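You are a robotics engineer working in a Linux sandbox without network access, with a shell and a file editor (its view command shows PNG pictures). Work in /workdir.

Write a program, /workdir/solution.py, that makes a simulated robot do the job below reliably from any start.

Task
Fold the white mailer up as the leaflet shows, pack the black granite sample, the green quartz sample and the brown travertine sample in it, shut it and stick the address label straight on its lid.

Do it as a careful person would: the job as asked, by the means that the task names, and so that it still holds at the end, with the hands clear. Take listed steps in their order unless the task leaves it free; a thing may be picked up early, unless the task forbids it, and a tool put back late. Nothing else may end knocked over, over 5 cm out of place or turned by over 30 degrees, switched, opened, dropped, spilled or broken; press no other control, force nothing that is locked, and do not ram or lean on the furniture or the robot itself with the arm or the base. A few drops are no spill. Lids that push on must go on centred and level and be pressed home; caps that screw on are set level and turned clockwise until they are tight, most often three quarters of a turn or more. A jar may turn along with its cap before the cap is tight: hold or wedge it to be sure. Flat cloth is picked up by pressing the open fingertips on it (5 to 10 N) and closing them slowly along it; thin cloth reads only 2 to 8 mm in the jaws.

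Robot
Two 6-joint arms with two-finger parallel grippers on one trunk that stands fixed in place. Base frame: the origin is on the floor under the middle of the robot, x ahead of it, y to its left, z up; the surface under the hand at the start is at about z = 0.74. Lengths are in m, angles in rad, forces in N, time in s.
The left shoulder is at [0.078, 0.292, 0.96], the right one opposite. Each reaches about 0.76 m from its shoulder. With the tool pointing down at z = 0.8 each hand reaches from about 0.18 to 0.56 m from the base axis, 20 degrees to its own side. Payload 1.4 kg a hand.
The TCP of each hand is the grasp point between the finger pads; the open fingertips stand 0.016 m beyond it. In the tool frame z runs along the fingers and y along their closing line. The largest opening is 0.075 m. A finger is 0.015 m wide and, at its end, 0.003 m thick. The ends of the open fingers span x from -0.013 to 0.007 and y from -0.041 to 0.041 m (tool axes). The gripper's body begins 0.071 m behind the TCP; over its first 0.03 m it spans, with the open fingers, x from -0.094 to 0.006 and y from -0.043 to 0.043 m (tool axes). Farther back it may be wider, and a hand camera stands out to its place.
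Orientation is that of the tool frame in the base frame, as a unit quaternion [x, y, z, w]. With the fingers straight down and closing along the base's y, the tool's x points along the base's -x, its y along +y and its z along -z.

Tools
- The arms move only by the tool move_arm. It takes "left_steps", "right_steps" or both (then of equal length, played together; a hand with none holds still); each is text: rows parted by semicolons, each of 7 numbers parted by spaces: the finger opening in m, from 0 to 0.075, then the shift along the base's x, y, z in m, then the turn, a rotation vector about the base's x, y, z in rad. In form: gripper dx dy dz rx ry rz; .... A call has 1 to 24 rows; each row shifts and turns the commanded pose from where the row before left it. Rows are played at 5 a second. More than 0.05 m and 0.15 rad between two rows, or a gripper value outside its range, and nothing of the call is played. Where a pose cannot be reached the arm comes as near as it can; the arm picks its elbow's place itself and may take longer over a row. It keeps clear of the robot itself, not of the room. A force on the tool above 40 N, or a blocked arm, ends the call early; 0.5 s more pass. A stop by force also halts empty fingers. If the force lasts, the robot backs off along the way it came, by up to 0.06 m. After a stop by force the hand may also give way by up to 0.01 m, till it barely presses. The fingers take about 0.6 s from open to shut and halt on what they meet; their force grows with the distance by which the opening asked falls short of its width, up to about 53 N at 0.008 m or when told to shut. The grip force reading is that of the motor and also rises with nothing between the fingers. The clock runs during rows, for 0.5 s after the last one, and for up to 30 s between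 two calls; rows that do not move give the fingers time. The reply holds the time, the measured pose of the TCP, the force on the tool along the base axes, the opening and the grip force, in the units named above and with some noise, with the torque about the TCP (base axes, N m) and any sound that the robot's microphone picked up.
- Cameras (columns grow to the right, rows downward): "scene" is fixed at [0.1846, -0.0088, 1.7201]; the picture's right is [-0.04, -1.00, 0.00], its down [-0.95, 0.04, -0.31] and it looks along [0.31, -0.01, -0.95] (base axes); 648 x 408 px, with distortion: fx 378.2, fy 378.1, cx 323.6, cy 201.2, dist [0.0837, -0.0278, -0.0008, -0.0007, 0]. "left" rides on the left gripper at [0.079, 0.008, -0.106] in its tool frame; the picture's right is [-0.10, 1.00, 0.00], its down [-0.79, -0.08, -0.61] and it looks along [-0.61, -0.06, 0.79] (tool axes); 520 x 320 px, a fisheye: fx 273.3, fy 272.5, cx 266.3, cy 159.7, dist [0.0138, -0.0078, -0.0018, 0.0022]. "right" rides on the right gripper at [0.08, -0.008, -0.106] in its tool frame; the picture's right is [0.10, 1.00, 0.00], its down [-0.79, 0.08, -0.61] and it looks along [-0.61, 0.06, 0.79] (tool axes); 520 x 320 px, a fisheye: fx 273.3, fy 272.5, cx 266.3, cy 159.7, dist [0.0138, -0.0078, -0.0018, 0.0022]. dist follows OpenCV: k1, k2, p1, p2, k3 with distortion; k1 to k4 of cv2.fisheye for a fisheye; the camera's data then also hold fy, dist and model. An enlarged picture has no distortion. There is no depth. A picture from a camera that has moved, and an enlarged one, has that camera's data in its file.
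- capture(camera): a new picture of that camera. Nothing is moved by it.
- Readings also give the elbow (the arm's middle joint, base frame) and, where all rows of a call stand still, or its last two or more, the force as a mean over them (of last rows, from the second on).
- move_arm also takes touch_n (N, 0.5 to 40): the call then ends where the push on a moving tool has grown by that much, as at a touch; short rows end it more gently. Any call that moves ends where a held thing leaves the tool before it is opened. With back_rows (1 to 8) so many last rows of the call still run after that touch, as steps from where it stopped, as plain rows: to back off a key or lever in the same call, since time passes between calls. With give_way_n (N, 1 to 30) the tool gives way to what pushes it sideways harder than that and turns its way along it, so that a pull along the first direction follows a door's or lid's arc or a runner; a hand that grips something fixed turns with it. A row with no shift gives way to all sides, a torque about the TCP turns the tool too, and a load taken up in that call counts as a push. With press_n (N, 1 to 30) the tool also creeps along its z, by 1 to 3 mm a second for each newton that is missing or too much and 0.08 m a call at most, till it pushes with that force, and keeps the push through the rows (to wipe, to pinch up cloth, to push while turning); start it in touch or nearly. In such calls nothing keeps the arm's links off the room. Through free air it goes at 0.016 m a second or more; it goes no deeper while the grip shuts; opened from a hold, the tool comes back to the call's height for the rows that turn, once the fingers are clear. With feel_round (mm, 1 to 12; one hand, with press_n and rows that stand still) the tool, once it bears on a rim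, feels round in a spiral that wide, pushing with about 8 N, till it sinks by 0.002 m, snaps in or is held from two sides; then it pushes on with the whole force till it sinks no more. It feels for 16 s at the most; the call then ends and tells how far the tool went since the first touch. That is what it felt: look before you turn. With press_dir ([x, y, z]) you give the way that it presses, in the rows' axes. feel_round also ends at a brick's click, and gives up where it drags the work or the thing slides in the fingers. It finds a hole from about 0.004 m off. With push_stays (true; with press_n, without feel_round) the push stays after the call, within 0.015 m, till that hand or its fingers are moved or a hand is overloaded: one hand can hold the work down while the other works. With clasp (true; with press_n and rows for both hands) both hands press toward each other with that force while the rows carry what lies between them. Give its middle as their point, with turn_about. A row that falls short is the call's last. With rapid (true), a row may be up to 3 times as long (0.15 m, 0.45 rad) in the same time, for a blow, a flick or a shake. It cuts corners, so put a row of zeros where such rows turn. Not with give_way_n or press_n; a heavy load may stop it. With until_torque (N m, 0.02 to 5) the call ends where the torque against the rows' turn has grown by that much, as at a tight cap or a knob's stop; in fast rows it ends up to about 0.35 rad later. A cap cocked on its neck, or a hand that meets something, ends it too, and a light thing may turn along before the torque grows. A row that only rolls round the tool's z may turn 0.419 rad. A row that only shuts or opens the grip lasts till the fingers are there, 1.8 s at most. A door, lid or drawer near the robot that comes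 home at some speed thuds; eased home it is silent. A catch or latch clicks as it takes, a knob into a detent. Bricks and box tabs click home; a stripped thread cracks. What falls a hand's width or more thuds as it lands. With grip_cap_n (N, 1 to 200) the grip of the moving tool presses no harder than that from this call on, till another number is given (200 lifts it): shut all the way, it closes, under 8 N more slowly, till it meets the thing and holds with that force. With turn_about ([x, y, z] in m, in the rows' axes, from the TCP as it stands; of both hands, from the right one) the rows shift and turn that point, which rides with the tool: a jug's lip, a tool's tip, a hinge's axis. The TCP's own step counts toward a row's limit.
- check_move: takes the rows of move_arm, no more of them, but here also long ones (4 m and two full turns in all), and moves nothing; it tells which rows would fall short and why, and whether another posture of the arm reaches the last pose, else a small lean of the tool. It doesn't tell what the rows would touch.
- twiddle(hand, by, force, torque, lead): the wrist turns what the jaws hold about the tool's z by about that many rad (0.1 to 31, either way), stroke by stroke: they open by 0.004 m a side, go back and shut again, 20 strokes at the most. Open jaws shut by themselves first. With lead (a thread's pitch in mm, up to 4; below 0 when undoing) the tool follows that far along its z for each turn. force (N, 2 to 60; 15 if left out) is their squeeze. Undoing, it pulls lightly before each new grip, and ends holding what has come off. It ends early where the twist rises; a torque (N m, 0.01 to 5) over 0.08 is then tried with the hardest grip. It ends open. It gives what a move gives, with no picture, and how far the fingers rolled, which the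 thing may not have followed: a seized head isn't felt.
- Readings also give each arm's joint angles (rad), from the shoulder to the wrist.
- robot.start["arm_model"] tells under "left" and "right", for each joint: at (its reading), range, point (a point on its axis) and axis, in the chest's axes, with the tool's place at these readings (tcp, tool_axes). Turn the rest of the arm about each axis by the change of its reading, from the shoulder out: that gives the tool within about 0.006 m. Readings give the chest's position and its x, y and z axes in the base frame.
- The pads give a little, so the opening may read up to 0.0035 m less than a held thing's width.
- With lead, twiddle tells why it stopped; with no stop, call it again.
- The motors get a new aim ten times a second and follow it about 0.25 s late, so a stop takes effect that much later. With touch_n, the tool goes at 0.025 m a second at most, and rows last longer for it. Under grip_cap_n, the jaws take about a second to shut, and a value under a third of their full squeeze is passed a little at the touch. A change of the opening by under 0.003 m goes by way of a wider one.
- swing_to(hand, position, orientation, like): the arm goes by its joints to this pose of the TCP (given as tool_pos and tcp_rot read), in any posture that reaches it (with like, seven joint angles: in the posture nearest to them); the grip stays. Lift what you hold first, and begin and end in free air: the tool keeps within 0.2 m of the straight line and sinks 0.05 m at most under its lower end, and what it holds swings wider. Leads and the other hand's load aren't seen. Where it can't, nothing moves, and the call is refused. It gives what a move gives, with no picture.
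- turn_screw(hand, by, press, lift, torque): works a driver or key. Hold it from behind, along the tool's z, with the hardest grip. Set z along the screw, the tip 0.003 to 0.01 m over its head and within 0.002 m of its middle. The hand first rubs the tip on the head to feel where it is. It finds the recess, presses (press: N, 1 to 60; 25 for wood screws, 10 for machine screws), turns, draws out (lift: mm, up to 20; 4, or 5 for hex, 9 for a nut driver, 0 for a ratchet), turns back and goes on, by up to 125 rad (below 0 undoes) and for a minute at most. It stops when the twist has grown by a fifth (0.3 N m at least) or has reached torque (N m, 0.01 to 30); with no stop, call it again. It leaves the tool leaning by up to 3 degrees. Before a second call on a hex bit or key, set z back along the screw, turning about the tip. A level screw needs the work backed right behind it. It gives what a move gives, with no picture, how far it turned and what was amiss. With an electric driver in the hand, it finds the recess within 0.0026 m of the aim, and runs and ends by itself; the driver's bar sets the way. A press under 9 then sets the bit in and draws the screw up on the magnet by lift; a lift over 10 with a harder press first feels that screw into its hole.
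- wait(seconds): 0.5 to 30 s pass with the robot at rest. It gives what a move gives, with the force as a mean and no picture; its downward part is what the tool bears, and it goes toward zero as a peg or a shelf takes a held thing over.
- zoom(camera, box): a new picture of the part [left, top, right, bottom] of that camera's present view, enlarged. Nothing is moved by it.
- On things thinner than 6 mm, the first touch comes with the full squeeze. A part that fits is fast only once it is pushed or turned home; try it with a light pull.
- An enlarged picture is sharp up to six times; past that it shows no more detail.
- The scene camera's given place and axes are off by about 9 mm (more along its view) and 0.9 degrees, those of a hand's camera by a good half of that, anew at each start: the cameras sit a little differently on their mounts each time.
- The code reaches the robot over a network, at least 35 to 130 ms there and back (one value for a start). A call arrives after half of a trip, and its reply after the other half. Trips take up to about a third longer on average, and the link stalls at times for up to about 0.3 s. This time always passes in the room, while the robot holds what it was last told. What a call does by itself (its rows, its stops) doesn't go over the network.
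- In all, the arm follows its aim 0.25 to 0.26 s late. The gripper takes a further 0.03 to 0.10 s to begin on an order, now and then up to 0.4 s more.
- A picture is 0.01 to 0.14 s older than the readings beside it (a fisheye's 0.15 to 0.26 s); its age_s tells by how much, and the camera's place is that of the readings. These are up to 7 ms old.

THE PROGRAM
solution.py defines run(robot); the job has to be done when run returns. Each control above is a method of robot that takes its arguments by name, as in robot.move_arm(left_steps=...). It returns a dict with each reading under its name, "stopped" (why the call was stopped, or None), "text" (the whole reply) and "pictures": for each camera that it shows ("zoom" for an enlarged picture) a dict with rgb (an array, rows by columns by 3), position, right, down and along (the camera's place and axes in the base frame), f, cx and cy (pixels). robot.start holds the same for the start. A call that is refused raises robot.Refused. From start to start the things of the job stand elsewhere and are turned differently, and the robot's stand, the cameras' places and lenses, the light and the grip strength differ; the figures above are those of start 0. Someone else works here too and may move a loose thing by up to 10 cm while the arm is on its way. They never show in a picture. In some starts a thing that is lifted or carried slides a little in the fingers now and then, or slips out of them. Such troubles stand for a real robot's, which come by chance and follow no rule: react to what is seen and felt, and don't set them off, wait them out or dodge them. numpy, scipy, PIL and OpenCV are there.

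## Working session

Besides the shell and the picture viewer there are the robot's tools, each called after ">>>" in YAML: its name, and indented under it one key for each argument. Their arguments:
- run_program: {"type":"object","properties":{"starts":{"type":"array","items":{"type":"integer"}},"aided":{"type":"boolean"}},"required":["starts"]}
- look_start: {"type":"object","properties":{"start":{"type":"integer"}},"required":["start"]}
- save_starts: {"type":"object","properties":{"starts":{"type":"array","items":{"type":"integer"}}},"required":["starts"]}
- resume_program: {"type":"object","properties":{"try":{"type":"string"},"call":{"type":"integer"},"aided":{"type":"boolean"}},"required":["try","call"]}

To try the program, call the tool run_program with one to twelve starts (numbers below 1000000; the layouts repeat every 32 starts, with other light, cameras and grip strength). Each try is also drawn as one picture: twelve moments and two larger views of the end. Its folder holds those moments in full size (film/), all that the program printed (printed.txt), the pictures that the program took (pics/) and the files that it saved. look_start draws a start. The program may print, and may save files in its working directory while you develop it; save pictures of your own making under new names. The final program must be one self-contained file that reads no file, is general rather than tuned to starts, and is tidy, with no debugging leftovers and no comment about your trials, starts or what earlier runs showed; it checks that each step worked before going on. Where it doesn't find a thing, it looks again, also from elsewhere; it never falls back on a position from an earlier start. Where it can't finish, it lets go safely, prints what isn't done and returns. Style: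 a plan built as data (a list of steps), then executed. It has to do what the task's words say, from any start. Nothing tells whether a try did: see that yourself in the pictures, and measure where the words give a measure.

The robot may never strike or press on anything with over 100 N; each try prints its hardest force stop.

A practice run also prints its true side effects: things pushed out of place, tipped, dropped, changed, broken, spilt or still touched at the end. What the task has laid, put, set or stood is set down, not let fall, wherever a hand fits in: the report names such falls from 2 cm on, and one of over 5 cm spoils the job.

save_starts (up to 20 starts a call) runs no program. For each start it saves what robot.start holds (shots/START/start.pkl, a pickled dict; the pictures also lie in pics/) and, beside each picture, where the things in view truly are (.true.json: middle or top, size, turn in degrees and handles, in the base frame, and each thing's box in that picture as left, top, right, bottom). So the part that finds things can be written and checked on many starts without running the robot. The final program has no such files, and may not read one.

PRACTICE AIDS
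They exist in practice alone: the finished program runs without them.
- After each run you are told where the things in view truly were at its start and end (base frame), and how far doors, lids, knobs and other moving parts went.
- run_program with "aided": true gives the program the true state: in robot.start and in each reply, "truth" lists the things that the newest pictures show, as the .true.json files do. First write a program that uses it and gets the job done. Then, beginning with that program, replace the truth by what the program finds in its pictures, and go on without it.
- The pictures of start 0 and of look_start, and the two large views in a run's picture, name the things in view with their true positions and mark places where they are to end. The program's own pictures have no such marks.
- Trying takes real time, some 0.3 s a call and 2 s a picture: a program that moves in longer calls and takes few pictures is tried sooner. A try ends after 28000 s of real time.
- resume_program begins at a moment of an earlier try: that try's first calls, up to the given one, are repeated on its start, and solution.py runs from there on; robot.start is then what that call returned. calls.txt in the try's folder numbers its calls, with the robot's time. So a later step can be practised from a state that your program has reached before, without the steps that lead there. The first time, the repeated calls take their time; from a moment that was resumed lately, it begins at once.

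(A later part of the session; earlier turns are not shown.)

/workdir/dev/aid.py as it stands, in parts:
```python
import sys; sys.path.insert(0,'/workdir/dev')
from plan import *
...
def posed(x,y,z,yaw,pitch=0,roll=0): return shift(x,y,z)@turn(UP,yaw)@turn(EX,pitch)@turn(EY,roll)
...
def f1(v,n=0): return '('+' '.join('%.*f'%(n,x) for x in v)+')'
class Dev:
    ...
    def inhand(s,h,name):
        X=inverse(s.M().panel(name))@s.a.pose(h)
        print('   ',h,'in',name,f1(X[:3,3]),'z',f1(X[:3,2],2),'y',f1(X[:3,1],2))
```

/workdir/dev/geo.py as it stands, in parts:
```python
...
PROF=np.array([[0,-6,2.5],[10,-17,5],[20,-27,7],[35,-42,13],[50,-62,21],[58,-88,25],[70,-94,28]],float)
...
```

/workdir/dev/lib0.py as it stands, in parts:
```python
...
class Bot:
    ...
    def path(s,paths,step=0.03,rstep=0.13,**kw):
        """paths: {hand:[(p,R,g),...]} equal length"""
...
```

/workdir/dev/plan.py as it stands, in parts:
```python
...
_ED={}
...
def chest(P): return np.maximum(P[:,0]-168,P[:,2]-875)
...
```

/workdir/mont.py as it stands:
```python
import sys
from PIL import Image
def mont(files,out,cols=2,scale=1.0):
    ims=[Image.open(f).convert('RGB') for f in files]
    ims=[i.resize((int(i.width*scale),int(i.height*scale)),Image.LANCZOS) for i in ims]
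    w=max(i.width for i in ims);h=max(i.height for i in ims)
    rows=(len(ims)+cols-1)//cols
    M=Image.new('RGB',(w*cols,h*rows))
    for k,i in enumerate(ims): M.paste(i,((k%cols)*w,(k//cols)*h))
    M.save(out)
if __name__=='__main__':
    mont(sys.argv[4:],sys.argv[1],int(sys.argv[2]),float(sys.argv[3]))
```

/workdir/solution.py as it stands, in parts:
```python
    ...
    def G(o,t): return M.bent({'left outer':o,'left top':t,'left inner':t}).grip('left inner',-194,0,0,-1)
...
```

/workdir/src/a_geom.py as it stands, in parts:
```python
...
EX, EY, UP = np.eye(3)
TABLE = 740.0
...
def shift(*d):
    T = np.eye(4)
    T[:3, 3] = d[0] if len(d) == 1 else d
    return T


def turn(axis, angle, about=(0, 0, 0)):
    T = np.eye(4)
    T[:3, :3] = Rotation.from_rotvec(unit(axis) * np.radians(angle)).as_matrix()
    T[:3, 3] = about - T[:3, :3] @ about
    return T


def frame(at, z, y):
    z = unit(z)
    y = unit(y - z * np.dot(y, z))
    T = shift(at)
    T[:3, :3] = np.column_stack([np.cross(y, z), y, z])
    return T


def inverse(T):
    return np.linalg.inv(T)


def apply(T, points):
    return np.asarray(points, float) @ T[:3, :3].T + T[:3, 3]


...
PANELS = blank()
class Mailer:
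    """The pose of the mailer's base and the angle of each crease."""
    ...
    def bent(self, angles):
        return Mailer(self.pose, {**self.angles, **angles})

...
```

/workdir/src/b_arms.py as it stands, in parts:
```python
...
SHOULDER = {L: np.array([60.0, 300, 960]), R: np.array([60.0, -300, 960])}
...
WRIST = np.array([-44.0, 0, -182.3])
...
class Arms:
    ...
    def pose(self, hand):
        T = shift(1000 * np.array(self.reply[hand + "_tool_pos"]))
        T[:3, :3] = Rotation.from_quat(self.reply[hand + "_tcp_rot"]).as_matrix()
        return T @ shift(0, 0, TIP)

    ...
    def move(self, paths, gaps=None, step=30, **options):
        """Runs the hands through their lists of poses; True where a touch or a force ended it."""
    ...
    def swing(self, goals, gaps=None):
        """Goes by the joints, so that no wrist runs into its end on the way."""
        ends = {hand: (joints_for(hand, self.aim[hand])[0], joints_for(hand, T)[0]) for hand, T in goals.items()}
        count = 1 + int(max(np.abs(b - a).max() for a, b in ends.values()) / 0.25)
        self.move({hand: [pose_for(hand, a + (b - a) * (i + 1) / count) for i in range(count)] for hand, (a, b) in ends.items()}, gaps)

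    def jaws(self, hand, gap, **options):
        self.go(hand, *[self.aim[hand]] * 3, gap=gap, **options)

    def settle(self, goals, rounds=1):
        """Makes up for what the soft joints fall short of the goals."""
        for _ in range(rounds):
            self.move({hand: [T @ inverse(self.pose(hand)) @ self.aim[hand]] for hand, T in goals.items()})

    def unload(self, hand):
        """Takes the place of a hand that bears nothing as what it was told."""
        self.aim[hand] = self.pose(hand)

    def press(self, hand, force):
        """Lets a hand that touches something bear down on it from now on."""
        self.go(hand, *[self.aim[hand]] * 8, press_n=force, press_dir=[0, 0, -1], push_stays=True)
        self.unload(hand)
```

```bash
mkdir -p /workdir/dev && cd /workdir && cat > dev/fast.py <<'EOF'
import sys; sys.path.insert(0,'/workdir/dev')
from aid import *
from scipy.spatial import ConvexHull
import geo as _g
def rot(axis,a):
    x,y,z=axis; c=np.cos(np.radians(a)); s=np.sin(np.radians(a)); C=1-c
    return np.array([[c+x*x*C,x*y*C-z*s,x*z*C+y*s],[y*x*C+z*s,c+y*y*C,y*z*C-x*s],[z*x*C-y*s,z*y*C+x*s,c+z*z*C]])
def fposed(x,y,z,yaw,pitch=0,roll=0):
    T=np.eye(4); T[:3,:3]=rot((0,0,1),yaw)@rot((1,0,0),pitch)@rot((0,1,0),roll); T[:3,3]=x,y,z; return T
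def finv(T):
    I=np.eye(4); I[:3,:3]=T[:3,:3].T; I[:3,3]=-I[:3,:3]@T[:3,3]; return I
PN=list(PANELS)
def chain(A):
    X={}
    for n in PN:
        p,pt,o,_=PANELS[n]
        if p is None: X[n]=np.eye(4); continue
        a=A.get(n,0)
        if a==0: X[n]=X[p]; continue
        T=np.eye(4); T[:3,:3]=rot((o[1],-o[0],0),a); c=np.array([*pt,0.]); T[:3,3]=c-T[:3,:3]@c; X[n]=X[p]@T
    return X
def edgepts(o,step=12):
    o=np.array(o,float); P=[]
    for a,b in zip(o,np.roll(o,-1,0)):
        n=max(1,int(np.linalg.norm(b-a)/step)); P+=[a+(b-a)*i/n for i in range(n)]
    return np.c_[np.array(P),np.zeros(len(P))]
EP={n:edgepts(PANELS[n][3]) for n in PN}
AREA={};CEN={}
for n in PN:
    m=cv2.moments(np.array(PANELS[n][3],np.float32)); AREA[n]=abs(m['m00']); CEN[n]=np.array([m['m10']/m['m00'],m['m01']/m['m00'],0])
RHO=0.5/sum(AREA.values())
def planes(P):
    e=ConvexHull(P).equations; return np.unique(np.round(e,4),axis=0)
def bx(x,y,z): return np.array([[a,b,c] for a in x for b in y for c in z],float)
def finger(d0,d1):
    P=[]
    for d in (d0,d1):
        xb=np.interp(d,_g.PROF[:,0],_g.PROF[:,1]); t=np.interp(d,_g.PROF[:,0],_g.PROF[:,2]); P+=list(bx((xb,6),(0,t),(-d,)))
    return np.array(P)
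_H={}
def hand(h,g):
    k=(h,round(g))
    if k in _H: return _H[k]
    s=-1 if h==R else 1; F=[finger(0,35)+[0,g/2,0],finger(35,50)+[0,g/2,0],finger(50,70)+[0,g/2,0]]; F+=[f*[1,-1,1] for f in F]
    t=np.arange(8)*np.pi/4
    B=[bx((-94,6),(-45,45),(-96,-70)),np.array([[-44+33*np.cos(a),33*np.sin(a),z] for a in t for z in (-216,-96)]),bx((-94,-70),(-16,16),(-126,-96)),bx((-14,80),(s*8-5,s*8+5),(-140,-130)),bx((72,100),(s*8-13,s*8+13),(-144,-118))]
    def pack(parts):
        E=[planes(p) for p in parts]; n=max(len(e) for e in E)
        return np.array([np.vstack([e]+[e[:1]]*(n-len(e))) for e in E]),np.unique(np.vstack(parts),axis=0)
    _H[k]=pack(F),pack(B); return _H[k]
def sd(E,P): return (np.einsum('abk,nk->nab',E[:,:,:3],P)+E[:,:,3]).max(2).min(1)
import plan as _p
_NE=max(len(_p._ED[n][0]) for n in PN)
_N=np.array([np.vstack([_p._ED[n][0]]+[_p._ED[n][0][:1]]*(_NE-len(_p._ED[n][0]))) for n in PN]); _C=np.array([np.r_[_p._ED[n][1],[_p._ED[n][1][0]]*(_NE-len(_p._ED[n][1]))] for n in PN])
class Shape:
    def __init__(s,T,A):
        X=chain(A); s.X={n:T@X[n] for n in PN}; s.S=np.array([s.X[n] for n in PN])
        s.P=np.vstack([EP[n]@s.X[n][:3,:3].T+s.X[n][:3,3] for n in PN])
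    own=np.concatenate([[i]*len(EP[n]) for i,n in enumerate(PN)])
    def dist(s,P):
        Q=np.einsum('pnk,pkj->pnj',P[None]-s.S[:,None,:3,3],s.S[:,:3,:3])
        o=(np.einsum('pnk,pek->pne',Q[:,:,:2],_N)-_C[:,None]).max(2); w=np.abs(Q[:,:,2])-1.5
        return np.where(o>0,np.hypot(o,np.maximum(w,0)),w)
    def grip(s,n,u,v,way,flip):
        z=np.array([np.cos(np.radians(way)),np.sin(np.radians(way)),0]); G=np.eye(4); G[:3,2]=z; G[2,1]=flip; G[1,1]=0; G[:3,0]=(-flip*z[1],flip*z[0],0); G[:3,3]=u,v,0
        return s.X[n]@G
def cross(a,b): return np.array([a[1]*b[2]-a[2]*b[1],a[2]*b[0]-a[0]*b[2],a[0]*b[1]-a[1]*b[0]])
def arm(h,T):
    W=T[:3,:3]@WRIST+T[:3,3]; S0=SHOULDER[h]; az=np.arctan2(W[1]-S0[1],W[0]-60); er=np.array([np.cos(az),np.sin(az),0]); et=np.array([-er[1],er[0],0])
    z=T[:3,2]; zt=z@et; phi=np.arctan2(-z[2],z@er); l=np.cos(phi)*er-np.sin(phi)*UP; n=np.sin(phi)*er+np.cos(phi)*UP
    q6=np.arctan2(cross(n,-T[:3,0])@z,-T[:3,0]@n); P4=W-74*l; S=S0+20*er; r=(P4-S)@er; hh=P4[2]-960; D=np.hypot(r,hh); a,b=264,252.2; Dc=min(max(D,30),a+b-.01)
    q2=np.arctan2(r,hh)-np.arccos((a*a+Dc*Dc-b*b)/(2*a*Dc)); E=S+a*(np.sin(q2)*er+np.cos(q2)*UP); f=P4-E; fp=np.arctan2(-f[2],f@er)+np.arctan2(60,245)
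    q=np.degrees([az,q2,fp-q2+np.pi/2,phi-fp,np.arcsin(min(1,max(-1,zt))),q6])
    m=min(118-q[1],q[1]+88,175-q[2],88-abs(q[3]),80-abs(q[4]),118-abs(q[5]),(a+b-D-8)/2,(np.hypot(*(W-S0)[:2])-110)/2)
    C=np.array([E+f*t for t in (0,.17,.34,.51,.68,.85)]+[S+(E-S)*.4,S+(E-S)*.7,P4,W+n*40,W,(P4+W)/2])
    return q,m,C
RAD=np.array([40.]*6+[42,42,36,35,33,33])
def margins(h,T,g,S,skip=(),floor=TABLE):
    (FE,FV),(BE,BV)=hand(h,g); q,m,C=arm(h,T); Fw=FV@T[:3,:3].T+T[:3,3]; Bw=BV@T[:3,:3].T+T[:3,3]
    out={'joint':m,'floor':min(Bw[:,2].min(),(C[:,2]-RAD).min())-floor,'chest':min(chest(np.vstack([Fw,Bw])).min(),(chest(C[8:])-RAD[8:]).min())}
    if S is not None:
        Q=(S.P-T[:3,3])@T[:3,:3]; d=S.dist(np.vstack([Fw,Bw,C])); nf=len(Fw); ok=np.array([n not in skip for n in PN]); near=np.abs(Q-[0,0,-100]).max(1)<170
        d[:,-len(C):]-=RAD; body=d[:,nf:].min(); fing=d[ok,:nf].min()
        if near.any():
            body=min(body,sd(BE,Q[near]).min()); k=near&ok[S.own]
            if k.any(): fing=min(fing,sd(FE,Q[k]).min())
        out['body']=body; out['fing']=fing
    return out,(T,Fw,Bw,C,FE,BE,q)
def between(a,b):
    d=(np.linalg.norm(a[3][:,None]-b[3],axis=2)-RAD[:,None]-RAD).min()
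    for x,y in((a,b),(b,a)):
        Q=(np.vstack([y[1],y[2],y[3]])-x[0][:3,3])@x[0][:3,:3]; s=np.minimum(sd(x[4],Q),sd(x[5],Q)); s[-len(RAD):]-=RAD; d=min(d,s.min())
    return d
def droop(T,A,side=L):
    """angles of the held side chain under the blank's weight"""
    A=dict(A); cs=[side+' outer',side+' top',side+' inner']
    for it in range(2):
        X=chain(A); G={n:(T@X[n]@np.r_[CEN[n],1])[:3] for n in PN}; res={}
        for i,c in enumerate(cs):
            p,pt,o,_=PANELS[c]; P=(T@X[p]@np.r_[pt,0,1])[:3]; ax=T[:3,:3]@np.array([o[1],-o[0],0.])
            r=sum(AREA[n]*RHO*(G[n]-P) for n in PN if n not in cs[i:]); m=-cross(r,(0,0,-1))@ax
            res[c]=np.degrees(m/(560*(110 if i==0 else 102)/102))
        A.update(res)
    return A
def cma(f,x0,s0,iters=60,lam=24,seed=0):
    rng=np.random.default_rng(seed); n=len(x0); m=np.zeros(n); x0=np.array(x0,float); s0=np.array(s0,float); C=np.eye(n); sg=1.; mu=lam//2
    w=np.log(mu+.5)-np.log(np.arange(1,mu+1)); w/=w.sum(); me=1/(w**2).sum(); cs=(me+2)/(n+me+5); ds=1+cs; cc=4/(n+4); c1=2/((n+1.3)**2+me); cm=min(1-c1,2*(me-2+1/me)/((n+2)**2+me)); ps=np.zeros(n); pc=np.zeros(n); best=(f(x0),x0)
    for it in range(iters):
        D,B=np.linalg.eigh(C); D=np.sqrt(np.maximum(D,1e-12)); Z=rng.standard_normal((lam,n)); Y=(Z*D)@B.T; X=x0+(m+sg*Y)*s0; v=np.array([f(x) for x in X]); o=np.argsort(v)[:mu]
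        if v[o[0]]<best[0]: best=(v[o[0]],X[o[0]])
        y=w@Y[o]; m=m+sg*y; ps=(1-cs)*ps+np.sqrt(cs*(2-cs)*me)*(B@(w@Z[o])); pc=(1-cc)*pc+np.sqrt(cc*(2-cc)*me)*y
        C=(1-c1-cm)*C+c1*np.outer(pc,pc)+cm*(Y[o].T*w)@Y[o]; sg*=np.exp(cs/ds*(np.linalg.norm(ps)/np.sqrt(n)-1))
    return best
EOF
cat > /tmp/o1.py <<'EOF'
import sys; sys.path.insert(0,'/workdir/dev')
from fast import *
WANT=dict(joint=15,floor=15,chest=20,body=20,fing=8,other=30,low=15,far=10,bchest=20)
def evaltw(x,A0,crease,panel,a1,flip,skip,tip,N=5,lflip=-1):
    P0,P1,way=x[:6],x[6:12],x[12]; W={}; Q=[]
    def add(p,m):
        for k,v in m.items(): W[p+k]=min(W.get(p+k,1e9),v)
    for t in np.linspace(0,1,N):
        T=fposed(*(P0+(P1-P0)*t)); A=dict(A0); A[crease]=a1*t; A=droop(T,A); S=Shape(T,A)
        GL=S.grip('left inner',-194,0,0,lflip); GR=S.grip(panel,*tip,way,flip)
        ml,dl=margins(L,GL,3,S,('left inner',),770); mr,dr=margins(R,GR,3,S,skip,805); add('L',ml); add('R',mr); Q.append((dl[-1],dr[-1]))
        add('_',dict(other=between(dl,dr),low=(S.P[:,2]-np.where((S.P[:,1]<-80)&(S.P[:,0]>380),805,760)).min(),far=(660+np.maximum(0,S.P[:,2]-800)*.3-S.P[:,0]).min(),bchest=chest(S.P).min()))
        if t==0:
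            m,_=margins(R,GR@shift(0,0,-60),60,None,(),805); add('R',m)
    return W,Q
def cost(W): return sum((max(0,WANT[k[1:]]-v)/WANT[k[1:]]**.5)**2 for k,v in W.items())
def solve(title,A0,crease,panel,a1,flip,skip,tip,way,seeds=(0,1)):
    for seed in seeds:
        def f(x):
            W,Q=evaltw(x,A0,crease,panel,a1,flip,skip,tip)
            return cost(W)+1e-4*np.sum((x[:6]-x[6:12])**2)+2e-4*(np.abs(x[4])+np.abs(x[10]))
        v,x=cma(f,[430,0,930,-80,0,15]*2+[way],[50,50,50,25,30,20]*2+[10],iters=50,lam=16,seed=seed)
        W,Q=evaltw(x,A0,crease,panel,a1,flip,skip,tip,9)
        print(title,flip,'cost %.1f'%v,f1(x[:6]),f1(x[6:12]),'way %.0f'%x[12],' '.join('%s=%.0f'%(k,w) for k,w in W.items() if w<WANT[k[1:]]-1),flush=True)
if __name__=='__main__':
    if sys.argv[1]=='a':
        for flip in (-1,1): solve('front',{},'front','front',145,flip,('front','right front ear'),(50,-98),105)
    else:
        for flip in (-1,1): solve('back',{'front':92},'back','back',142,flip,('back','right back ear'),(95,97),185)
EOF
export OMP_NUM_THREADS=1; time (python3 /tmp/o1.py a > /tmp/a.txt & python3 /tmp/o1.py b > /tmp/b.txt; wait); cat /tmp/a.txt /tmp/b.txt
```

```text
front -1 cost 2.5 (464 -113 1197 -41 12 28) (407 -163 1143 -98 101 23) way 80 Rbody=17
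front -1 cost 2.0 (434 -58 1035 -48 -16 37) (417 -127 994 -80 69 17) way 91 Rjoint=13
front 1 cost 0.9 (479 -75 1118 -36 1 17) (500 -87 1108 -50 85 -8) way 75 Rbody=19
front 1 cost 0.7 (436 -119 1063 -41 -1 16) (430 -112 1062 -66 75 22) way 76 
back -1 cost 68.8 (313 -98 858 -133 81 43) (469 2 1066 -64 18 24) way 239 Ljoint=-3 Rjoint=3 Rbody=-1 Rfing=2
back -1 cost 33.5 (523 -169 1050 -69 136 -29) (539 -41 1156 -56 30 7) way 238 Ljoint=10 Rjoint=5 Rbody=0 Rfing=3
back 1 cost 96.9 (475 -193 964 -68 121 -29) (491 -366 1099 -74 45 -3) way 249 Rjoint=6 Rbody=-17 Rfing=-4
back 1 cost 364.6 (339 193 1267 -130 -22 -19) (422 -55 1201 -119 -22 -1) way 180 Ljoint=-54 Rjoint=11 Rbody=-2 Rfing=-1
real	0m46.164s
user	1m29.527s
sys	0m0.208s
```

```bash
cd /workdir && cat > /tmp/o2.py <<'EOF'
import sys; sys.path.insert(0,'/tmp')
from o1 import *
def solve(title,A0,crease,panel,a1,flip,skip,tip,way,p0,p1,seeds=(0,1),iters=60):
    for seed in seeds:
        def f(x):
            W,Q=evaltw(x,A0,crease,panel,a1,flip,skip,tip)
            return cost(W)+5e-5*np.sum((x[:6]-x[6:12])**2)+0.02*(x[12]-way)**2+1e-4*((x[2]-950)**2+(x[8]-950)**2)
        v,x=cma(f,[430,0,950,-80,p0,15,430,0,950,-80,p1,15,way],[40,40,40,15,20,15]*2+[4],iters=iters,lam=16,seed=seed)
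        W,Q=evaltw(x,A0,crease,panel,a1,flip,skip,tip,9)
        print(title,flip,'cost %.1f'%v,f1(x[:6]),f1(x[6:12]),'way %.0f'%x[12],' '.join('%s=%.0f'%(k,w) for k,w in W.items() if w<WANT[k[1:]]-1),flush=True)
if __name__=='__main__':
  if sys.argv[1]=='a':
    for flip in (-1,1): solve('front',{},'front','front',140,flip,('front','right front ear'),(50,-96),90,0,60)
  else:
    solve('back',{'front':90},'back','back',140,1,('back','right back ear','right wing','lid'),(98,102),188,0,-130)
    solve('back',{'front':90},'back','back',140,-1,('back','right back ear','right wing','lid'),(98,102),225,30,0)
EOF
export OMP_NUM_THREADS=1; time (python3 /tmp/o2.py a > /tmp/a.txt & python3 /tmp/o2.py b > /tmp/b.txt; wait); cat /tmp/a.txt /tmp/b.txt
```

```text
front -1 cost 0.5 (453 -8 966 -29 -6 33) (482 -18 960 -74 67 21) way 90 
front -1 cost 0.4 (428 -3 960 -40 -18 32) (439 -32 958 -77 59 25) way 90 
front 1 cost 1.0 (416 -116 992 -45 -23 42) (411 -147 991 -97 63 39) way 88 
front 1 cost 0.6 (433 -44 976 -42 -16 32) (445 -75 971 -73 65 30) way 90 
back 1 cost 353.1 (345 51 1280 -146 -17 -29) (334 -72 1117 -148 -23 -32) way 188 Ljoint=-51 Lfloor=2 Rjoint=5 Rbody=-5
back 1 cost 533.1 (268 283 1220 -122 196 8) (354 151 1332 -102 -117 12) way 191 Ljoint=-111 Rjoint=6 Rbody=-5 Rfing=6
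back -1 cost 32.4 (297 -48 899 -162 69 68) (396 -107 1030 -57 -1 20) way 232 Ljoint=10 Rjoint=2 Rbody=3 Rfing=5 _low=10
back -1 cost 58.5 (342 -26 864 -121 78 39) (207 -119 979 -74 -24 23) way 222 Ljoint=-2 Rjoint=-3 Rbody=1 Rfing=4 _low=12
real	0m53.764s
user	1m44.589s
sys	0m0.225s
```

```bash
cd /workdir
cat > /tmp/p3.py <<'EOF'
import sys; sys.path.insert(0,'/workdir/dev')
from fast import *
def stat(A0,name,crease,angs,tip,way,flip,skip,g=3):
    w=(1e9,'',0)
    for a in angs:
        A=dict(A0); A[crease]=a; S=Shape(np.eye(4),A); T=S.grip(name,*tip,way,flip)
        (FE,FV),(BE,BV)=hand(R,g); Q=(S.P-T[:3,3])@T[:3,:3]; dB=S.dist(apply(T,BV)).min(1); dF=S.dist(apply(T,FV)).min(1); b=sd(BE,Q); f=sd(FE,Q)
        for i,n in enumerate(PN):
            d=min(dB[i],b[S.own==i].min())
            if n not in skip: d=min(d,dF[i],f[S.own==i].min())
            if d<w[0]: w=(d,n,a)
    return w
def show(title,A0,name,crease,angs,tips,ways,skip):
    print(title)
    for tip in tips:
        for flip in (1,-1):
            print('  ',tip,'%2d'%flip,' '.join('%d:%.0f%s@%d'%(way,*(lambda w:(w[0],sh(w[1]),w[2]))(stat(A0,name,crease,angs,tip,way,flip,skip))) for way in ways))
if __name__=='__main__':
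  A=(0,20,45,70,95,115,135)
  show('front via ear',{},'right front ear','front',A,[(108,-100)],(60,75,90,105,120,135),('front','right front ear'))
  show('RFE',{'front':88},'right front ear','right front ear',A,[(108,-100)],(60,75,90,105,120,135),('right front ear',))
  for lid in (0,-60,-85):
    B={'front':88,'right front ear':90,'lid':lid}
    show('back via ear lid %d'%lid,B,'right back ear','back',A,[(108,102)],(195,210,225,240,255,270),('back','right back ear'))
    show('RBE',{**B,'back':88},'right back ear','right back ear',A,[(108,102)],(195,210,225,240,255,270),('right back ear',))
  show('back via wing',{'front':88},'right wing','back',A,[(105,187)],(165,180,195,210,225,240),('lid','right wing'))
EOF
python3 /tmp/p3.py
```

```text
front via ear
   (108, -100)  1 60:18front@0 75:24RO@135 90:26RO@135 105:26RI@135 120:9RI@135 135:-1RI@135
   (108, -100) -1 60:-9front@95 75:13front@20 90:28base@135 105:27RO@135 120:26RO@135 135:21RT@135
RFE
   (108, -100)  1 60:-1front@135 75:4front@135 90:5front@135 105:11front@135 120:12front@135 135:12front@135
   (108, -100) -1 60:-9front@0 75:-5front@20 90:-4front@135 105:-2front@135 120:7front@135 135:9front@135
back via ear lid 0
   (108, 102)  1 195:3RW@95 210:-6RW@20 225:-13RW@45 240:-8RW@20 255:-13RW@95 270:-27flap@0
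   (108, 102) -1 195:-10RI@70 210:-1RI@135 225:-0RI@135 240:5RW@70 255:-9RW@95 270:-9RW@70
RBE
   (108, 102)  1 195:-7front@115 210:-6RW@0 225:-13RW@0 240:-13RW@115 255:-19flap@135 270:-27flap@0
   (108, 102) -1 195:-12base@135 210:-28front@135 225:-13front@115 240:-8front@95 255:-9RW@0 270:-10RW@20
back via ear lid -60
   (108, 102)  1 195:4RI@135 210:6RW@95 225:4RW@95 240:-1RW@95 255:-7RFE@135 270:-13front@135
   (108, 102) -1 195:-10RI@70 210:-1RI@135 225:-0RI@135 240:6RW@95 255:1RW@95 270:-1RW@20
RBE
   (108, 102)  1 195:-7front@115 210:1front@135 225:4front@135 240:-1RW@0 255:-5RW@0 270:-5RW@135
   (108, 102) -1 195:-12base@135 210:-28front@135 225:-13front@115 240:-8front@95 255:1RW@0 270:-1RW@0
back via ear lid -85
   (108, 102)  1 195:4RI@135 210:10RW@0 225:7RW@95 240:-1RFE@135 255:-7RFE@135 270:-13front@135
   (108, 102) -1 195:-10RI@70 210:-1RI@135 225:-0RI@135 240:8RW@0 255:7RW@95 270:6RW@45
RBE
   (108, 102)  1 195:-7front@115 210:1front@135 225:4front@135 240:-0RW@0 255:-3RW@0 270:-5RW@135
   (108, 102) -1 195:-12base@135 210:-28front@135 225:-13front@115 240:-8front@95 255:6RFE@95 270:5back@135
back via wing
   (105, 187)  1 165:-1RI@135 180:16RI@135 195:23RFE@135 210:23RFE@135 225:23front@135 240:-1flap@20
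   (105, 187) -1 165:-9RT@135 180:3RI@135 195:9RI@135 210:22RI@135 225:23front@135 240:22front@135
```

```bash
cd /workdir && cat > /tmp/o3.py <<'EOF'
import sys; sys.path.insert(0,'/tmp')
from o2 import *
fl=int(sys.argv[1])
for p0,p1 in ((0,-60),(60,0),(40,-100)):
    solve('back',{'front':88},'back','right wing',135,fl,('right wing','lid'),(105,187),205,p0,p1,seeds=(0,),iters=50)
EOF
export OMP_NUM_THREADS=1; time (python3 /tmp/o3.py 1 > /tmp/a.txt & python3 /tmp/o3.py -1 > /tmp/b.txt; wait); cat /tmp/a.txt /tmp/b.txt
```

```text
back 1 cost 503.4 (493 37 995 -128 129 28) (334 49 898 -83 -70 29) way 208 Ljoint=-104 Rjoint=-3
back 1 cost 248.1 (418 -87 884 -151 81 56) (536 -36 1139 -74 43 13) way 227 Ljoint=-4 Rjoint=-38 _low=-1
back 1 cost 213.7 (335 -17 857 -122 68 23) (355 79 1003 -71 -17 36) way 218 Ljoint=-31 Rjoint=-16
back -1 cost 51.9 (478 -47 1083 -77 155 -11) (455 -3 1101 -71 45 10) way 228 Ljoint=-5 Rjoint=2
back -1 cost 585.7 (415 -72 1080 -108 13 -21) (591 -24 1008 -89 13 3) way 195 Ljoint=-52 Rjoint=-49 Rbody=9
back -1 cost 43.5 (571 -15 1029 -68 152 -19) (413 -135 917 -84 2 26) way 230 Ljoint=3 Rjoint=1 _low=7
real	0m34.358s
user	1m6.947s
sys	0m0.221s
```

```bash
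cd /workdir && cat > /tmp/o3.py <<'EOF'
import sys; sys.path.insert(0,'/tmp')
from o2 import *
k=int(sys.argv[1])
for p0,p1 in (((70,50),(90,30)),((60,0),(80,70)))[k]:
    solve('back',{'front':88},'back','right wing',135,1,('right wing','lid'),(105,187),215,p0,p1,seeds=(0,1),iters=60)
EOF
export OMP_NUM_THREADS=1; time (python3 /tmp/o3.py 1 > /tmp/a.txt & python3 /tmp/o3.py 0 > /tmp/b.txt; wait); cat /tmp/a.txt /tmp/b.txt
```

```text
back 1 cost 35.0 (604 -38 1114 -73 166 -10) (504 -162 1289 -74 72 -7) way 233 Ljoint=5 Rjoint=12 Rbody=11
back 1 cost 38.6 (446 -11 943 -68 132 -15) (375 -9 1004 -81 1 36) way 232 Ljoint=-6 Rjoint=5 Rbody=13
back 1 cost 87.1 (354 -44 859 -185 80 93) (592 60 1240 -71 72 18) way 226 Ljoint=-2 Rjoint=-11 _low=11
back 1 cost 494.1 (472 17 983 -53 121 -33) (544 56 1088 -81 5 -10) way 223 Ljoint=-90 Rjoint=-4
back 1 cost 23.9 (613 -79 1044 -77 151 -17) (529 93 1087 -64 35 28) way 229 Ljoint=5 Rjoint=2 Rbody=17
back 1 cost 60.3 (533 -75 973 -63 138 -33) (581 180 1213 -95 84 55) way 230 Ljoint=2 Rjoint=-6 Rbody=16 _far=8
back 1 cost 24.1 (519 -118 963 -82 132 -13) (528 36 1031 -74 26 33) way 231 Ljoint=4 Rjoint=3 Rbody=14
back 1 cost 23.7 (504 -115 990 -84 139 -12) (519 -76 980 -86 19 32) way 230 Ljoint=3 Rjoint=1 Rbody=15
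real	0m54.091s
user	1m46.307s
sys	0m0.167s
```

```bash
cd /workdir
cat > dev/s027.py <<'EOF'
import sys; sys.path.insert(0,'/workdir/dev')
from fast import *
def down(x,y,z): return frame((x,y,z),-UP,EY)
def first(D,M):
    a=D.a
    a.swing({L:down(300,330,930),R:down(330,-230,930)},{R:0})
    H=M.pose@frame((35,0,1.5),(-0.35,0,-1),-EX)
    a.swing({R:shift(0,0,50)@H}); a.go(R,shift(0,0,15)@H); a.go(R,shift(0,0,-15)@H,touch_n=7); a.press(R,20)
    g=60
    def P(s,h,lean,skew,yaw,cx=-6):
        return M.pose@shift(-237.3+s,0,h-1.5)@turn(EY,-lean)@turn(UP,-yaw)@turn(EX,skew)@frame((0,0,0),-UP,EX*-1)@shift(-cx,-g/2,0)
    a.swing({L:P(-14,60,12,-4,10)},{L:g}); a.unload(L); a.go(L,P(-14,15,12,-4,10)); a.go(L,P(-14,-15,12,-4,10),touch_n=6)
    z0=(a.pose(L)-P(-14,0,12,-4,10))[2,3]; S=shift(0,0,z0)
    a.go(L,*[S@P(*x) for x in [(20,-1,12,-4,10),(23,30,12,-4,10)]],step=6); D.box('lift')
    a.go(L,*[S@P(*x) for x in [(23,30,12,30,10),(23,30,12,30,-10),(23,30,25,0,-10,6),(23,28,45,0,0,6),(25,26,64,0,0,6),(45,18,64,0,0,6)]],step=14); D.box('walk')
    a.go(L,M.bent({'left outer':8,'left top':9,'left inner':9}).grip('left inner',-194,0,0,-1),gap=25,step=10); a.jaws(L,0); D.box('grip'); D.inhand(L,'left inner')
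    a.go(R,shift(0,0,80)@a.aim[R]); a.swing({R:down(300,-330,950)},{R:60})
def carried(T,A): return Mailer(T,droop(T,A))
def GL(M): return M.grip('left inner',-194,0,0,-1)
def front(D,M):
    a=D.a
    a.go(L,shift(0,0,170)@a.aim[L],step=20); D.box('up')
    P0=np.array((428,-3,960,-40,-18,32.)); P1=np.array((439,-32,958,-77,59,25.))
    def at(t,ang): return carried(fposed(*(P0+(P1-P0)*t)),{'front':ang})
    def GR(m): return m.grip('front',50,-96,90,-1)
    m=at(0,0); a.swing({L:GL(m),R:GR(m)@shift(0,0,-70)}); a.settle({L:GL(m)}); D.box('P0'); print(m.angles); D.r.capture(camera='scene'); D.r.capture(camera='right')
    print('err of R grip',f1((inverse(GR(m))@GR(D.M()))[:3,3]))
    a.go(R,GR(m)); a.jaws(R,0); D.box('gripped'); D.inhand(R,'front')
    for ts in ((.1,.2,.3),(.4,.5,.6),(.7,.8,.9,1)):
        ms=[at(t,135*t) for t in ts]; a.move({L:[GL(m) for m in ms],R:[GR(m) for m in ms]},step=20); D.box('tw'); D.hand(L); D.hand(R)
    D.r.capture(camera='scene')
    ms=[at(t,135*t) for t in (.9,.8,.7,.63)]; a.move({L:[GL(m) for m in ms],R:[GR(m) for m in ms]},step=20); D.box('back')
    a.jaws(R,40); a.go(R,a.aim[R]@shift(0,0,-70)); D.box('free'); D.inhand(L,'left inner'); D.r.capture(camera='scene')
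def run(robot):
    D=Dev(robot); a=D.a; M=D.M(); D.box()
    first(D,M); front(D,M)
EOF
cat > solution.py <<'EOF'
import sys; sys.path.insert(0,'/workdir/dev')
from s027 import *
EOF
```

```text
(no output)
```

>>> run_program:
  starts: [12]
  aided: true

```text
start 12: the program ran to its end; ended at 55 s after 30 calls; force stops 0; side effects: sample box left inner is still touched; picture: runs/027_start12/film.png
truly, at the start (base frame, m): white mailer middle [0.388, -0.075, 0.741], turned -77.0 degrees; black granite sample middle [0.343, 0.238, 0.748], turned 100.0 degrees; white mailer inside top [0.392, -0.074, 0.743], turned -77.0 degrees; green quartz sample middle [0.49, 0.26, 0.748], turned -29.0 degrees; brown travertine sample middle [0.6, 0.201, 0.748], turned 55.0 degrees; address label middle [0.621, -0.328, 0.8], turned -96.0 degrees; white mailer front wall middle [0.299, -0.095, 0.741], turned to -0.0 degrees (shut 90.0, open 0.0); white mailer left inner wall middle [0.342, 0.122, 0.741], turned to 0.0 degrees (shut 90.0, open 0.0); white mailer left wall top middle [0.351, 0.083, 0.741], turned to 0.0 degrees (shut 90.0, open 0.0); white mailer right front ear middle [0.323, -0.197, 0.741], turned to -0.0 degrees (shut 90.0, open 0.0); white mailer left front ear middle [0.277, 0.006, 0.741], turned to -0.0 degrees (shut 90.0, open 0.0); white mailer left outer wall middle [0.361, 0.043, 0.741], turned to -0.0 degrees (shut 90.0, open 0.0); white mailer right outer wall middle [0.415, -0.193, 0.741], turned to -0.0 degrees (shut 90.0, open 0.0); white mailer left back ear middle [0.452, 0.047, 0.741], turned to 0.0 degrees (shut 90.0, open 0.0); white mailer back wall middle [0.477, -0.054, 0.741], turned to -0.0 degrees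 (shut 90.0, open 0.0); white mailer right wall top middle [0.424, -0.233, 0.741], turned to 0.0 degrees (shut 90.0, open 0.0)
truly, at the end (base frame, m): white mailer middle [0.433, -0.003, 0.927], turned -43.0 degrees; black granite sample middle [0.343, 0.238, 0.748], turned 100.0 degrees; white mailer inside top [0.436, -0.002, 0.93], turned -43.0 degrees; green quartz sample middle [0.49, 0.26, 0.748], turned -29.0 degrees; brown travertine sample middle [0.6, 0.201, 0.748], turned 55.0 degrees; address label middle [0.621, -0.328, 0.8], turned -96.0 degrees; white mailer left inner wall middle [0.314, 0.128, 1.019], turned to -11.2 degrees (shut 90.0, open 0.0); white mailer left wall top middle [0.335, 0.094, 1.011], turned to -10.7 degrees (shut 90.0, open 0.0); white mailer left outer wall middle [0.36, 0.068, 0.992], turned to -5.3 degrees (shut 90.0, open 0.0); white mailer front wall middle [0.377, -0.055, 0.918], turned to 65.5 degrees (shut 90.0, open 0.0); white mailer left back ear middle [0.441, 0.092, 1.027], turned to 0.0 degrees (shut 90.0, open 0.0); white mailer left front ear middle [0.314, 0.005, 0.975], turned to -0.7 degrees (shut 90.0, open 0.0); white mailer right front ear middle [0.441, -0.113, 0.86], turned to 0.0 degrees (shut 90.0, open 0.0); white mailer right outer wall middle [0.507, -0.071, 0.86], turned to -0.6 degrees (shut 90.0, open 0.0); white mailer left lid wing middle [0.515, 0.127, 1.066], turned to -0.0 degrees (shut 90.0, open 0.0); white mailer right wall top middle [0.532, -0.094, 0.837], turned to 0.9 degrees (shut 90.0, open 0.0)
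truly, parts that move: white mailer front wall turns from 90 (shut) to 0 (open) degrees: -0 at the start, -0 to 131.6 on the way, 65.5 at the end; white mailer left inner wall turns from 90 (shut) to 0 (open) degrees: 0 at the start, -11.2 to 8.8 on the way, -11.2 at the end; white mailer left wall top turns from 90 (shut) to 0 (open) degrees: 0 at the start, -10.7 to 8.8 on the way, -10.7 at the end; white mailer right front ear turns from 90 (shut) to 0 (open) degrees: -0 at the start, -0 to -0 on the way, 0 at the end; white mailer left front ear turns from 90 (shut) to 0 (open) degrees: -0 at the start, -0.7 to -0 on the way, -0.7 at the end; white mailer left outer wall turns from 90 (shut) to 0 (open) degrees: -0 at the start, -5.6 to 8.7 on the way, -5.3 at the end; white mailer right outer wall turns from 90 (shut) to 0 (open) degrees: -0 at the start, -0.6 to 0.8 on the way, -0.6 at the end; white mailer left back ear turns from 90 (shut) to 0 (open) degrees: 0 at the start, 0 to 0 on the way, 0 at the end
```

```bash
cd /workdir; R=$(ls -d runs/* | tail -1); cat $R/log.txt; ls $R $R/pics
```

```text
    t=0 (388 -75 741) (-77 0 0) e1 
   lift t=18 (388 -75 742) (-77 -0 0) e1 LI=7 LO=4 LT=7
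   walk t=27 (388 -75 742) (-77 -0 0) e1 LI=4 LO=9 LT=5
   grip t=30 (388 -74 742) (-77 -0 -0) e1 LI=9 LO=8 LT=9
    left in left inner (-192 0 -0) z (1.00 0.00 -0.01) y (-0.01 0.00 -1.00)
   up t=36 (379 -54 842) (-77 -1 28) e1 LI=-2 LO=2 LT=-2 RI=2
   P0 t=41 (414 1 938) (-39 -18 41) e1 LI=-10 LO=-5 LT=-10 RI=2? RO=1 RT=1
{'front': 0, 'left outer': np.float64(-3.5687249844170847), 'left top': np.float64(-6.736125946938191), 'left inner': np.float64(-7.024057813382566)}
err of R grip (1 33 2)
   gripped t=44 (422 -1 948) (-39 -18 36) e1 LI=-8 LO=-5 LT=-8 RI=1 RT=1
    right in front (56 -94 8) z (-0.01 1.00 0.03) y (0.08 0.03 -1.00)
   tw t=46 (426 -10 948) (-50 1 32) e1 front=35 LI=-7 LO=-6 LT=-7 RI=1 RT=1
 L (316 120 1039) d (0 1 -2) (-2 3 1) F (-2 1 0) g2.2
 R (404 -110 942) d (3 0 -9) (0 -3 1) F (-0 -1 -1) g2.2
   tw t=48 (430 -19 947) (-62 24 28) e0 front=77 LI=-7 LO=-3 LT=-7 RI=1 RT=1
 L (319 118 1025) d (-0 -1 -2) (-1 3 0) F (-2 1 -1) g2.2
 R (415 -105 932) d (4 -0 -10) (0 -3 2) F (-2 -3 0) g2.2
   tw t=50 (436 -30 946) (-77 55 24) e0 back=-1 front=132 LI=-5 LT=-4 RI=1? RT=1
 L (337 128 993) d (-0 -0 -3) (-1 3 1) F (-2 1 0) g2.2
 R (439 -93 930) d (4 -1 -10) (0 -2 2) F (0 -1 0) g2.2
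   back t=52 (429 -20 946) (-64 28 28) e0 back=-1? front=84 LI=-8 LO=-2 LT=-7 RI=1 RT=1
   free t=55 (433 -3 928) (-63 28 39) e1 back=-1? front=66 LI=-11 LO=-5 LT=-11 RI=1? RT=1
    left in left inner (-192 3 4) z (1.00 0.00 0.01) y (0.01 0.02 -1.00)
runs/027_start12:
calls.txt
film
film.png
log.txt
pics
printed.txt
solution.py

runs/027_start12/pics:
000_left.json
000_left.png
000_right.json
000_right.png
000_scene.json
000_scene.png
026_scene.json
026_scene.png
027_right.json
027_right.png
034_scene.json
034_scene.png
038_scene.json
038_scene.png
```

```bash
cd /workdir; cat runs/027_start12/calls.txt | cut -c1-100 | tail -14; python3 mont.py /tmp/m.png 2 1 runs/027_start12/pics/026_scene.png runs/027_start12/pics/027_right.png runs/027_start12/pics/034_scene.png runs/027_start12/pics/038_scene.png
```

```text
17 40.5 s move_arm
18 41.4 s move_arm
19 41.4 s capture
20 41.6 s capture
21 42.8 s move_arm
22 44.4 s move_arm
23 46.2 s move_arm
24 48.0 s move_arm
25 50.2 s move_arm
26 50.3 s capture
27 52.5 s move_arm
28 53.9 s move_arm
29 55.2 s move_arm
30 55.3 s capture
```

View /tmp/m.png

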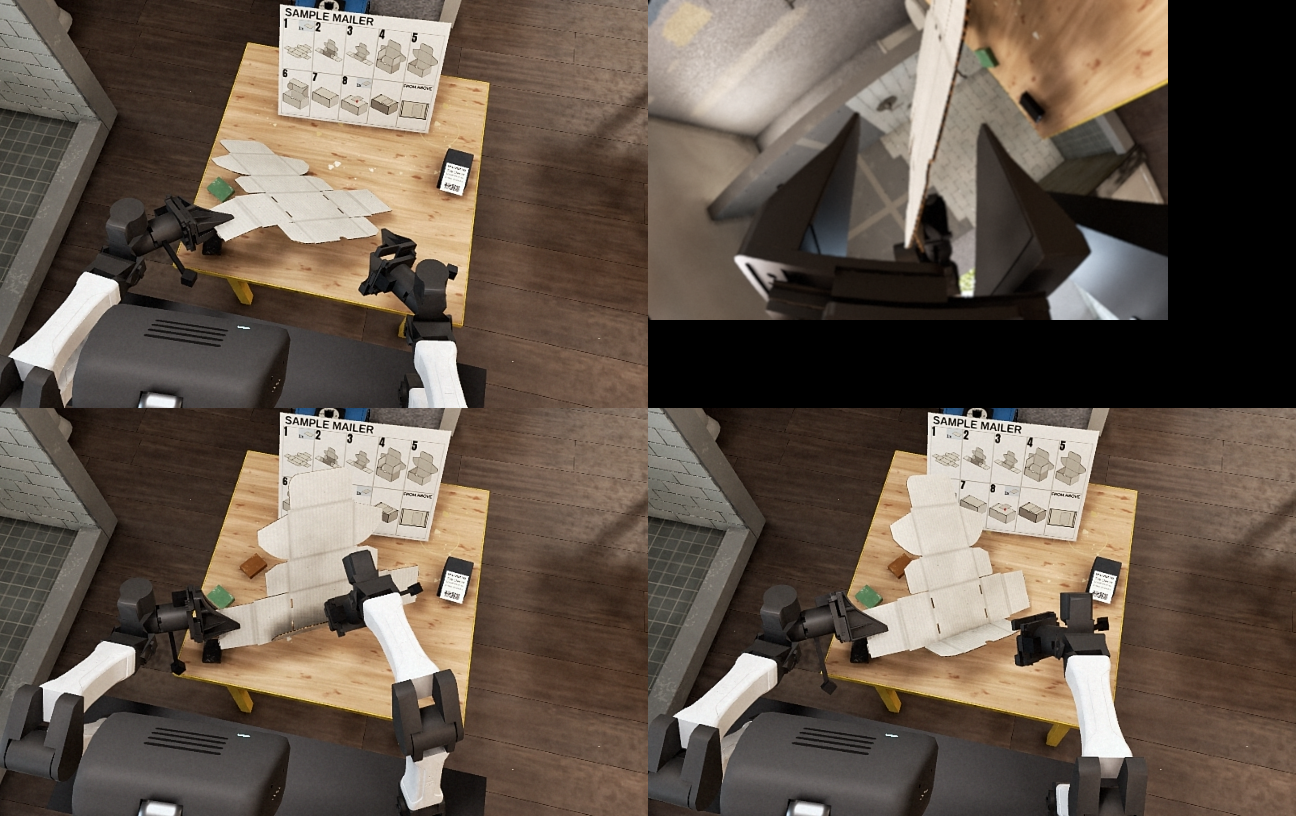

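```bash
cd /workdir && sed -i 's/^RHO=0.5/RHO=0.75/' dev/fast.py && cat > solution.py <<'EOF'
import sys; sys.path.insert(0,'/workdir/dev')
from s027 import *
def run(robot):
    D=Dev(robot); a=D.a; D.T.M=Mailer(posed(436,-30,946,-77,55,24)); a.gap[L]=0; a.gap[R]=0
    M=D.M(); D.box('start'); a.aim[R]=shift(0,0,10)@a.aim[R]
    def GR(ang): return shift(0,0,10)@M.bent({'front':ang}).grip('front',56,-94,90,-1)
    def to(ang,tag):
        now=D.M().angles['front']; n=int(abs(ang-now)/15)+1
        a.go(R,*[GR(now+(ang-now)*(i+1)/n) for i in range(n)],step=20); D.box(tag+' %d'%ang); D.hand(R)
    for peak in (132,146,160):
        if peak>132: a.jaws(R,0)
        to(peak,'peak'); to(peak-35,'back'); a.jaws(R,75); D.box('open'); to(peak-50,'free'); robot.wait(seconds=3); D.box('later')
EOF
```

```text
(no output)
```

>>> resume_program:
  try: "027_start12"
  call: 25
  aided: true

```text
start 12: the program crashed; ended at 65 s after 7 calls; force stops 0; side effects: sample box left inner is still touched; picture: runs/028_start12/film.png
truly, at the start (base frame, m): white mailer middle [0.388, -0.075, 0.741], turned -77.0 degrees; black granite sample middle [0.343, 0.238, 0.748], turned 100.0 degrees; white mailer inside top [0.392, -0.074, 0.743], turned -77.0 degrees; green quartz sample middle [0.49, 0.26, 0.748], turned -29.0 degrees; brown travertine sample middle [0.6, 0.201, 0.748], turned 55.0 degrees; address label middle [0.621, -0.328, 0.8], turned -96.0 degrees; white mailer front wall middle [0.299, -0.095, 0.741], turned to -0.0 degrees (shut 90.0, open 0.0); white mailer left inner wall middle [0.342, 0.122, 0.741], turned to 0.0 degrees (shut 90.0, open 0.0); white mailer left wall top middle [0.351, 0.083, 0.741], turned to 0.0 degrees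 (shut 90.0, open 0.0); white mailer right front ear middle [0.323, -0.197, 0.741], turned to -0.0 degrees (shut 90.0, open 0.0); white mailer left front ear middle [0.277, 0.006, 0.741], turned to -0.0 degrees (shut 90.0, open 0.0); white mailer left outer wall middle [0.361, 0.043, 0.741], turned to -0.0 degrees (shut 90.0, open 0.0); white mailer right outer wall middle [0.415, -0.193, 0.741], turned to -0.0 degrees (shut 90.0, open 0.0); white mailer left back ear middle [0.452, 0.047, 0.741], turned to 0.0 degrees (shut 90.0, open 0.0); white mailer back wall middle [0.477, -0.054, 0.741], turned to -0.0 degrees (shut 90.0, open 0.0); white mailer right wall top middle [0.424, -0.233, 0.741], turned to 0.0 degrees (shut 90.0, open 0.0)
truly, at the end (base frame, m): white mailer middle [0.444, -0.018, 0.929], turned -49.0 degrees; black granite sample middle [0.343, 0.238, 0.748], turned 100.0 degrees; white mailer inside top [0.446, -0.018, 0.933], turned -49.0 degrees; green quartz sample middle [0.49, 0.26, 0.748], turned -29.0 degrees; brown travertine sample middle [0.6, 0.201, 0.748], turned 55.0 degrees; address label middle [0.621, -0.328, 0.8], turned -96.0 degrees; white mailer left inner wall middle [0.33, 0.137, 0.987], turned to -7.2 degrees (shut 90.0, open 0.0); white mailer left wall top middle [0.347, 0.101, 0.98], turned to -6.9 degrees (shut 90.0, open 0.0); white mailer front wall middle [0.387, -0.049, 0.89], turned to 67.9 degrees (shut 90.0, open 0.0); white mailer left outer wall middle [0.371, 0.07, 0.968], turned to -4.3 degrees (shut 90.0, open 0.0); white mailer right front ear middle [0.452, -0.122, 0.855], turned to 0.0 degrees (shut 90.0, open 0.0); white mailer right outer wall middle [0.519, -0.103, 0.889], turned to 0.4 degrees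 (shut 90.0, open 0.0); white mailer left front ear middle [0.323, 0.025, 0.924], turned to -1.5 degrees (shut 90.0, open 0.0); white mailer left back ear middle [0.431, 0.067, 1.037], turned to 0.0 degrees (shut 90.0, open 0.0); white mailer right wall top middle [0.545, -0.133, 0.875], turned to 1.0 degrees (shut 90.0, open 0.0); white mailer back wall middle [0.497, -0.007, 1.003], turned to -0.5 degrees (shut 90.0, open 0.0)
truly, parts that move: white mailer front wall turns from 90 (shut) to 0 (open) degrees: -0 at the start, -0 to 132.6 on the way, 67.9 at the end; white mailer left inner wall turns from 90 (shut) to 0 (open) degrees: 0 at the start, -10.2 to 8.8 on the way, -7.2 at the end; white mailer left wall top turns from 90 (shut) to 0 (open) degrees: 0 at the start, -9.7 to 8.8 on the way, -6.9 at the end; white mailer right front ear turns from 90 (shut) to 0 (open) degrees: -0 at the start, -0 to -0 on the way, 0 at the end; white mailer left front ear turns from 90 (shut) to 0 (open) degrees: -0 at the start, -2 to -0 on the way, -1.5 at the end; white mailer left outer wall turns from 90 (shut) to 0 (open) degrees: -0 at the start, -5.6 to 8.7 on the way, -4.3 at the end; white mailer right outer wall turns from 90 (shut) to 0 (open) degrees: -0 at the start, -0.1 to 0.8 on the way, 0.4 at the end; white mailer left back ear turns from 90 (shut) to 0 (open) degrees: 0 at the start, 0 to 0 on the way, 0 at the end
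Traceback (most recent call last):
  File "solution.py", line 12, in run
    to(peak,'peak'); to(peak-35,'back'); a.jaws(R,75); D.box('open'); to(peak-50,'free'); robot.wait(seconds=3); D.box('later')
    ~~^^^^^^^^^^^^^
  File "solution.py", line 9, in to
    a.go(R,*[GR(now+(ang-now)*(i+1)/n) for i in range(n)],step=20); D.box(tag+' %d'%ang); D.hand(R)
    ~~~~^^^^^^^^^^^^^^^^^^^^^^^^^^^^^^^^^^^^^^^^^^^^^^^^^^^^^^^^^^
  File "<string>", line 99, in go
  File "<string>", line 93, in move
aid.Trouble: stopped in row 13 (right hand): the held thing left the tool; the commanded pose is now the measured one
```

```bash
cd /workdir; R=$(ls -d runs/* | tail -1); cat $R/log.txt
```

```text
   start t=50 (436 -30 946) (-77 55 24) e0 back=-1 front=132 LI=-5 LT=-4 RT=1
   peak 132 t=51 (433 -31 945) (-77 55 23) e1 back=-1 front=133 LFE=-2 LI=-5 LO=2 LT=-4 RT=1
 R (436 -95 928) d (5 1 -9) (-0 -2 2) F (-0 -0 1) g2.2
   back 97 t=53 (433 -30 941) (-78 54 25) e1 back=-1? front=98 LFE=-2 LI=-6 LO=2 LT=-5 RT=1
 R (415 -103 917) d (2 2 -7) (-1 -1 2) F (2 0 -0) g2.2
   open t=55 (446 -17 933) (-78 56 35) e0 back=-1 front=68 LFE=-2 LI=-8 LO=-4 LT=-7 RT=1
   free 82 t=56 (446 -17 933) (-78 56 35) e0 back=-1? front=68 LFE=-2 LI=-8 LO=-4 LT=-7 RI=1 RT=1
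 R (406 -104 905) d (-2 2 -10) (2 1 0) F (-0 -1 3) g74.8
   later t=56 (446 -17 933) (-78 56 35) e0 back=-1? front=68 LFE=-2 LI=-8 LO=-4 LT=-7 RI=1 RT=1
```

```bash
cd /workdir && cat > solution.py <<'EOF'
import sys; sys.path.insert(0,'/workdir/dev')
from s027 import *
def run(robot):
    D=Dev(robot); a=D.a; D.T.M=Mailer(posed(436,-30,946,-77,55,24)); a.gap[L]=0; a.gap[R]=0
    M=D.M(); D.box('start'); a.aim[R]=shift(0,0,10)@a.aim[R]; st=[132]
    def GR(ang): return shift(0,0,10)@M.bent({'front':ang}).grip('front',56,-94,90,-1)
    def to(ang,tag):
        now=st[0]; n=int(abs(ang-now)/15)+1; st[0]=ang
        a.go(R,*[GR(now+(ang-now)*(i+1)/n) for i in range(n)],step=20); D.box(tag+' %d'%ang)
    for peak,hold in ((132,10),(146,0),(158,0),(170,0)):
        if hold==0: a.jaws(R,0)
        to(peak,'peak'); D.hand(R)
        if hold: robot.wait(seconds=hold)
        to(peak*.53+5,'back'); a.jaws(R,75); D.box('open')
EOF
```

```text
(no output)
```

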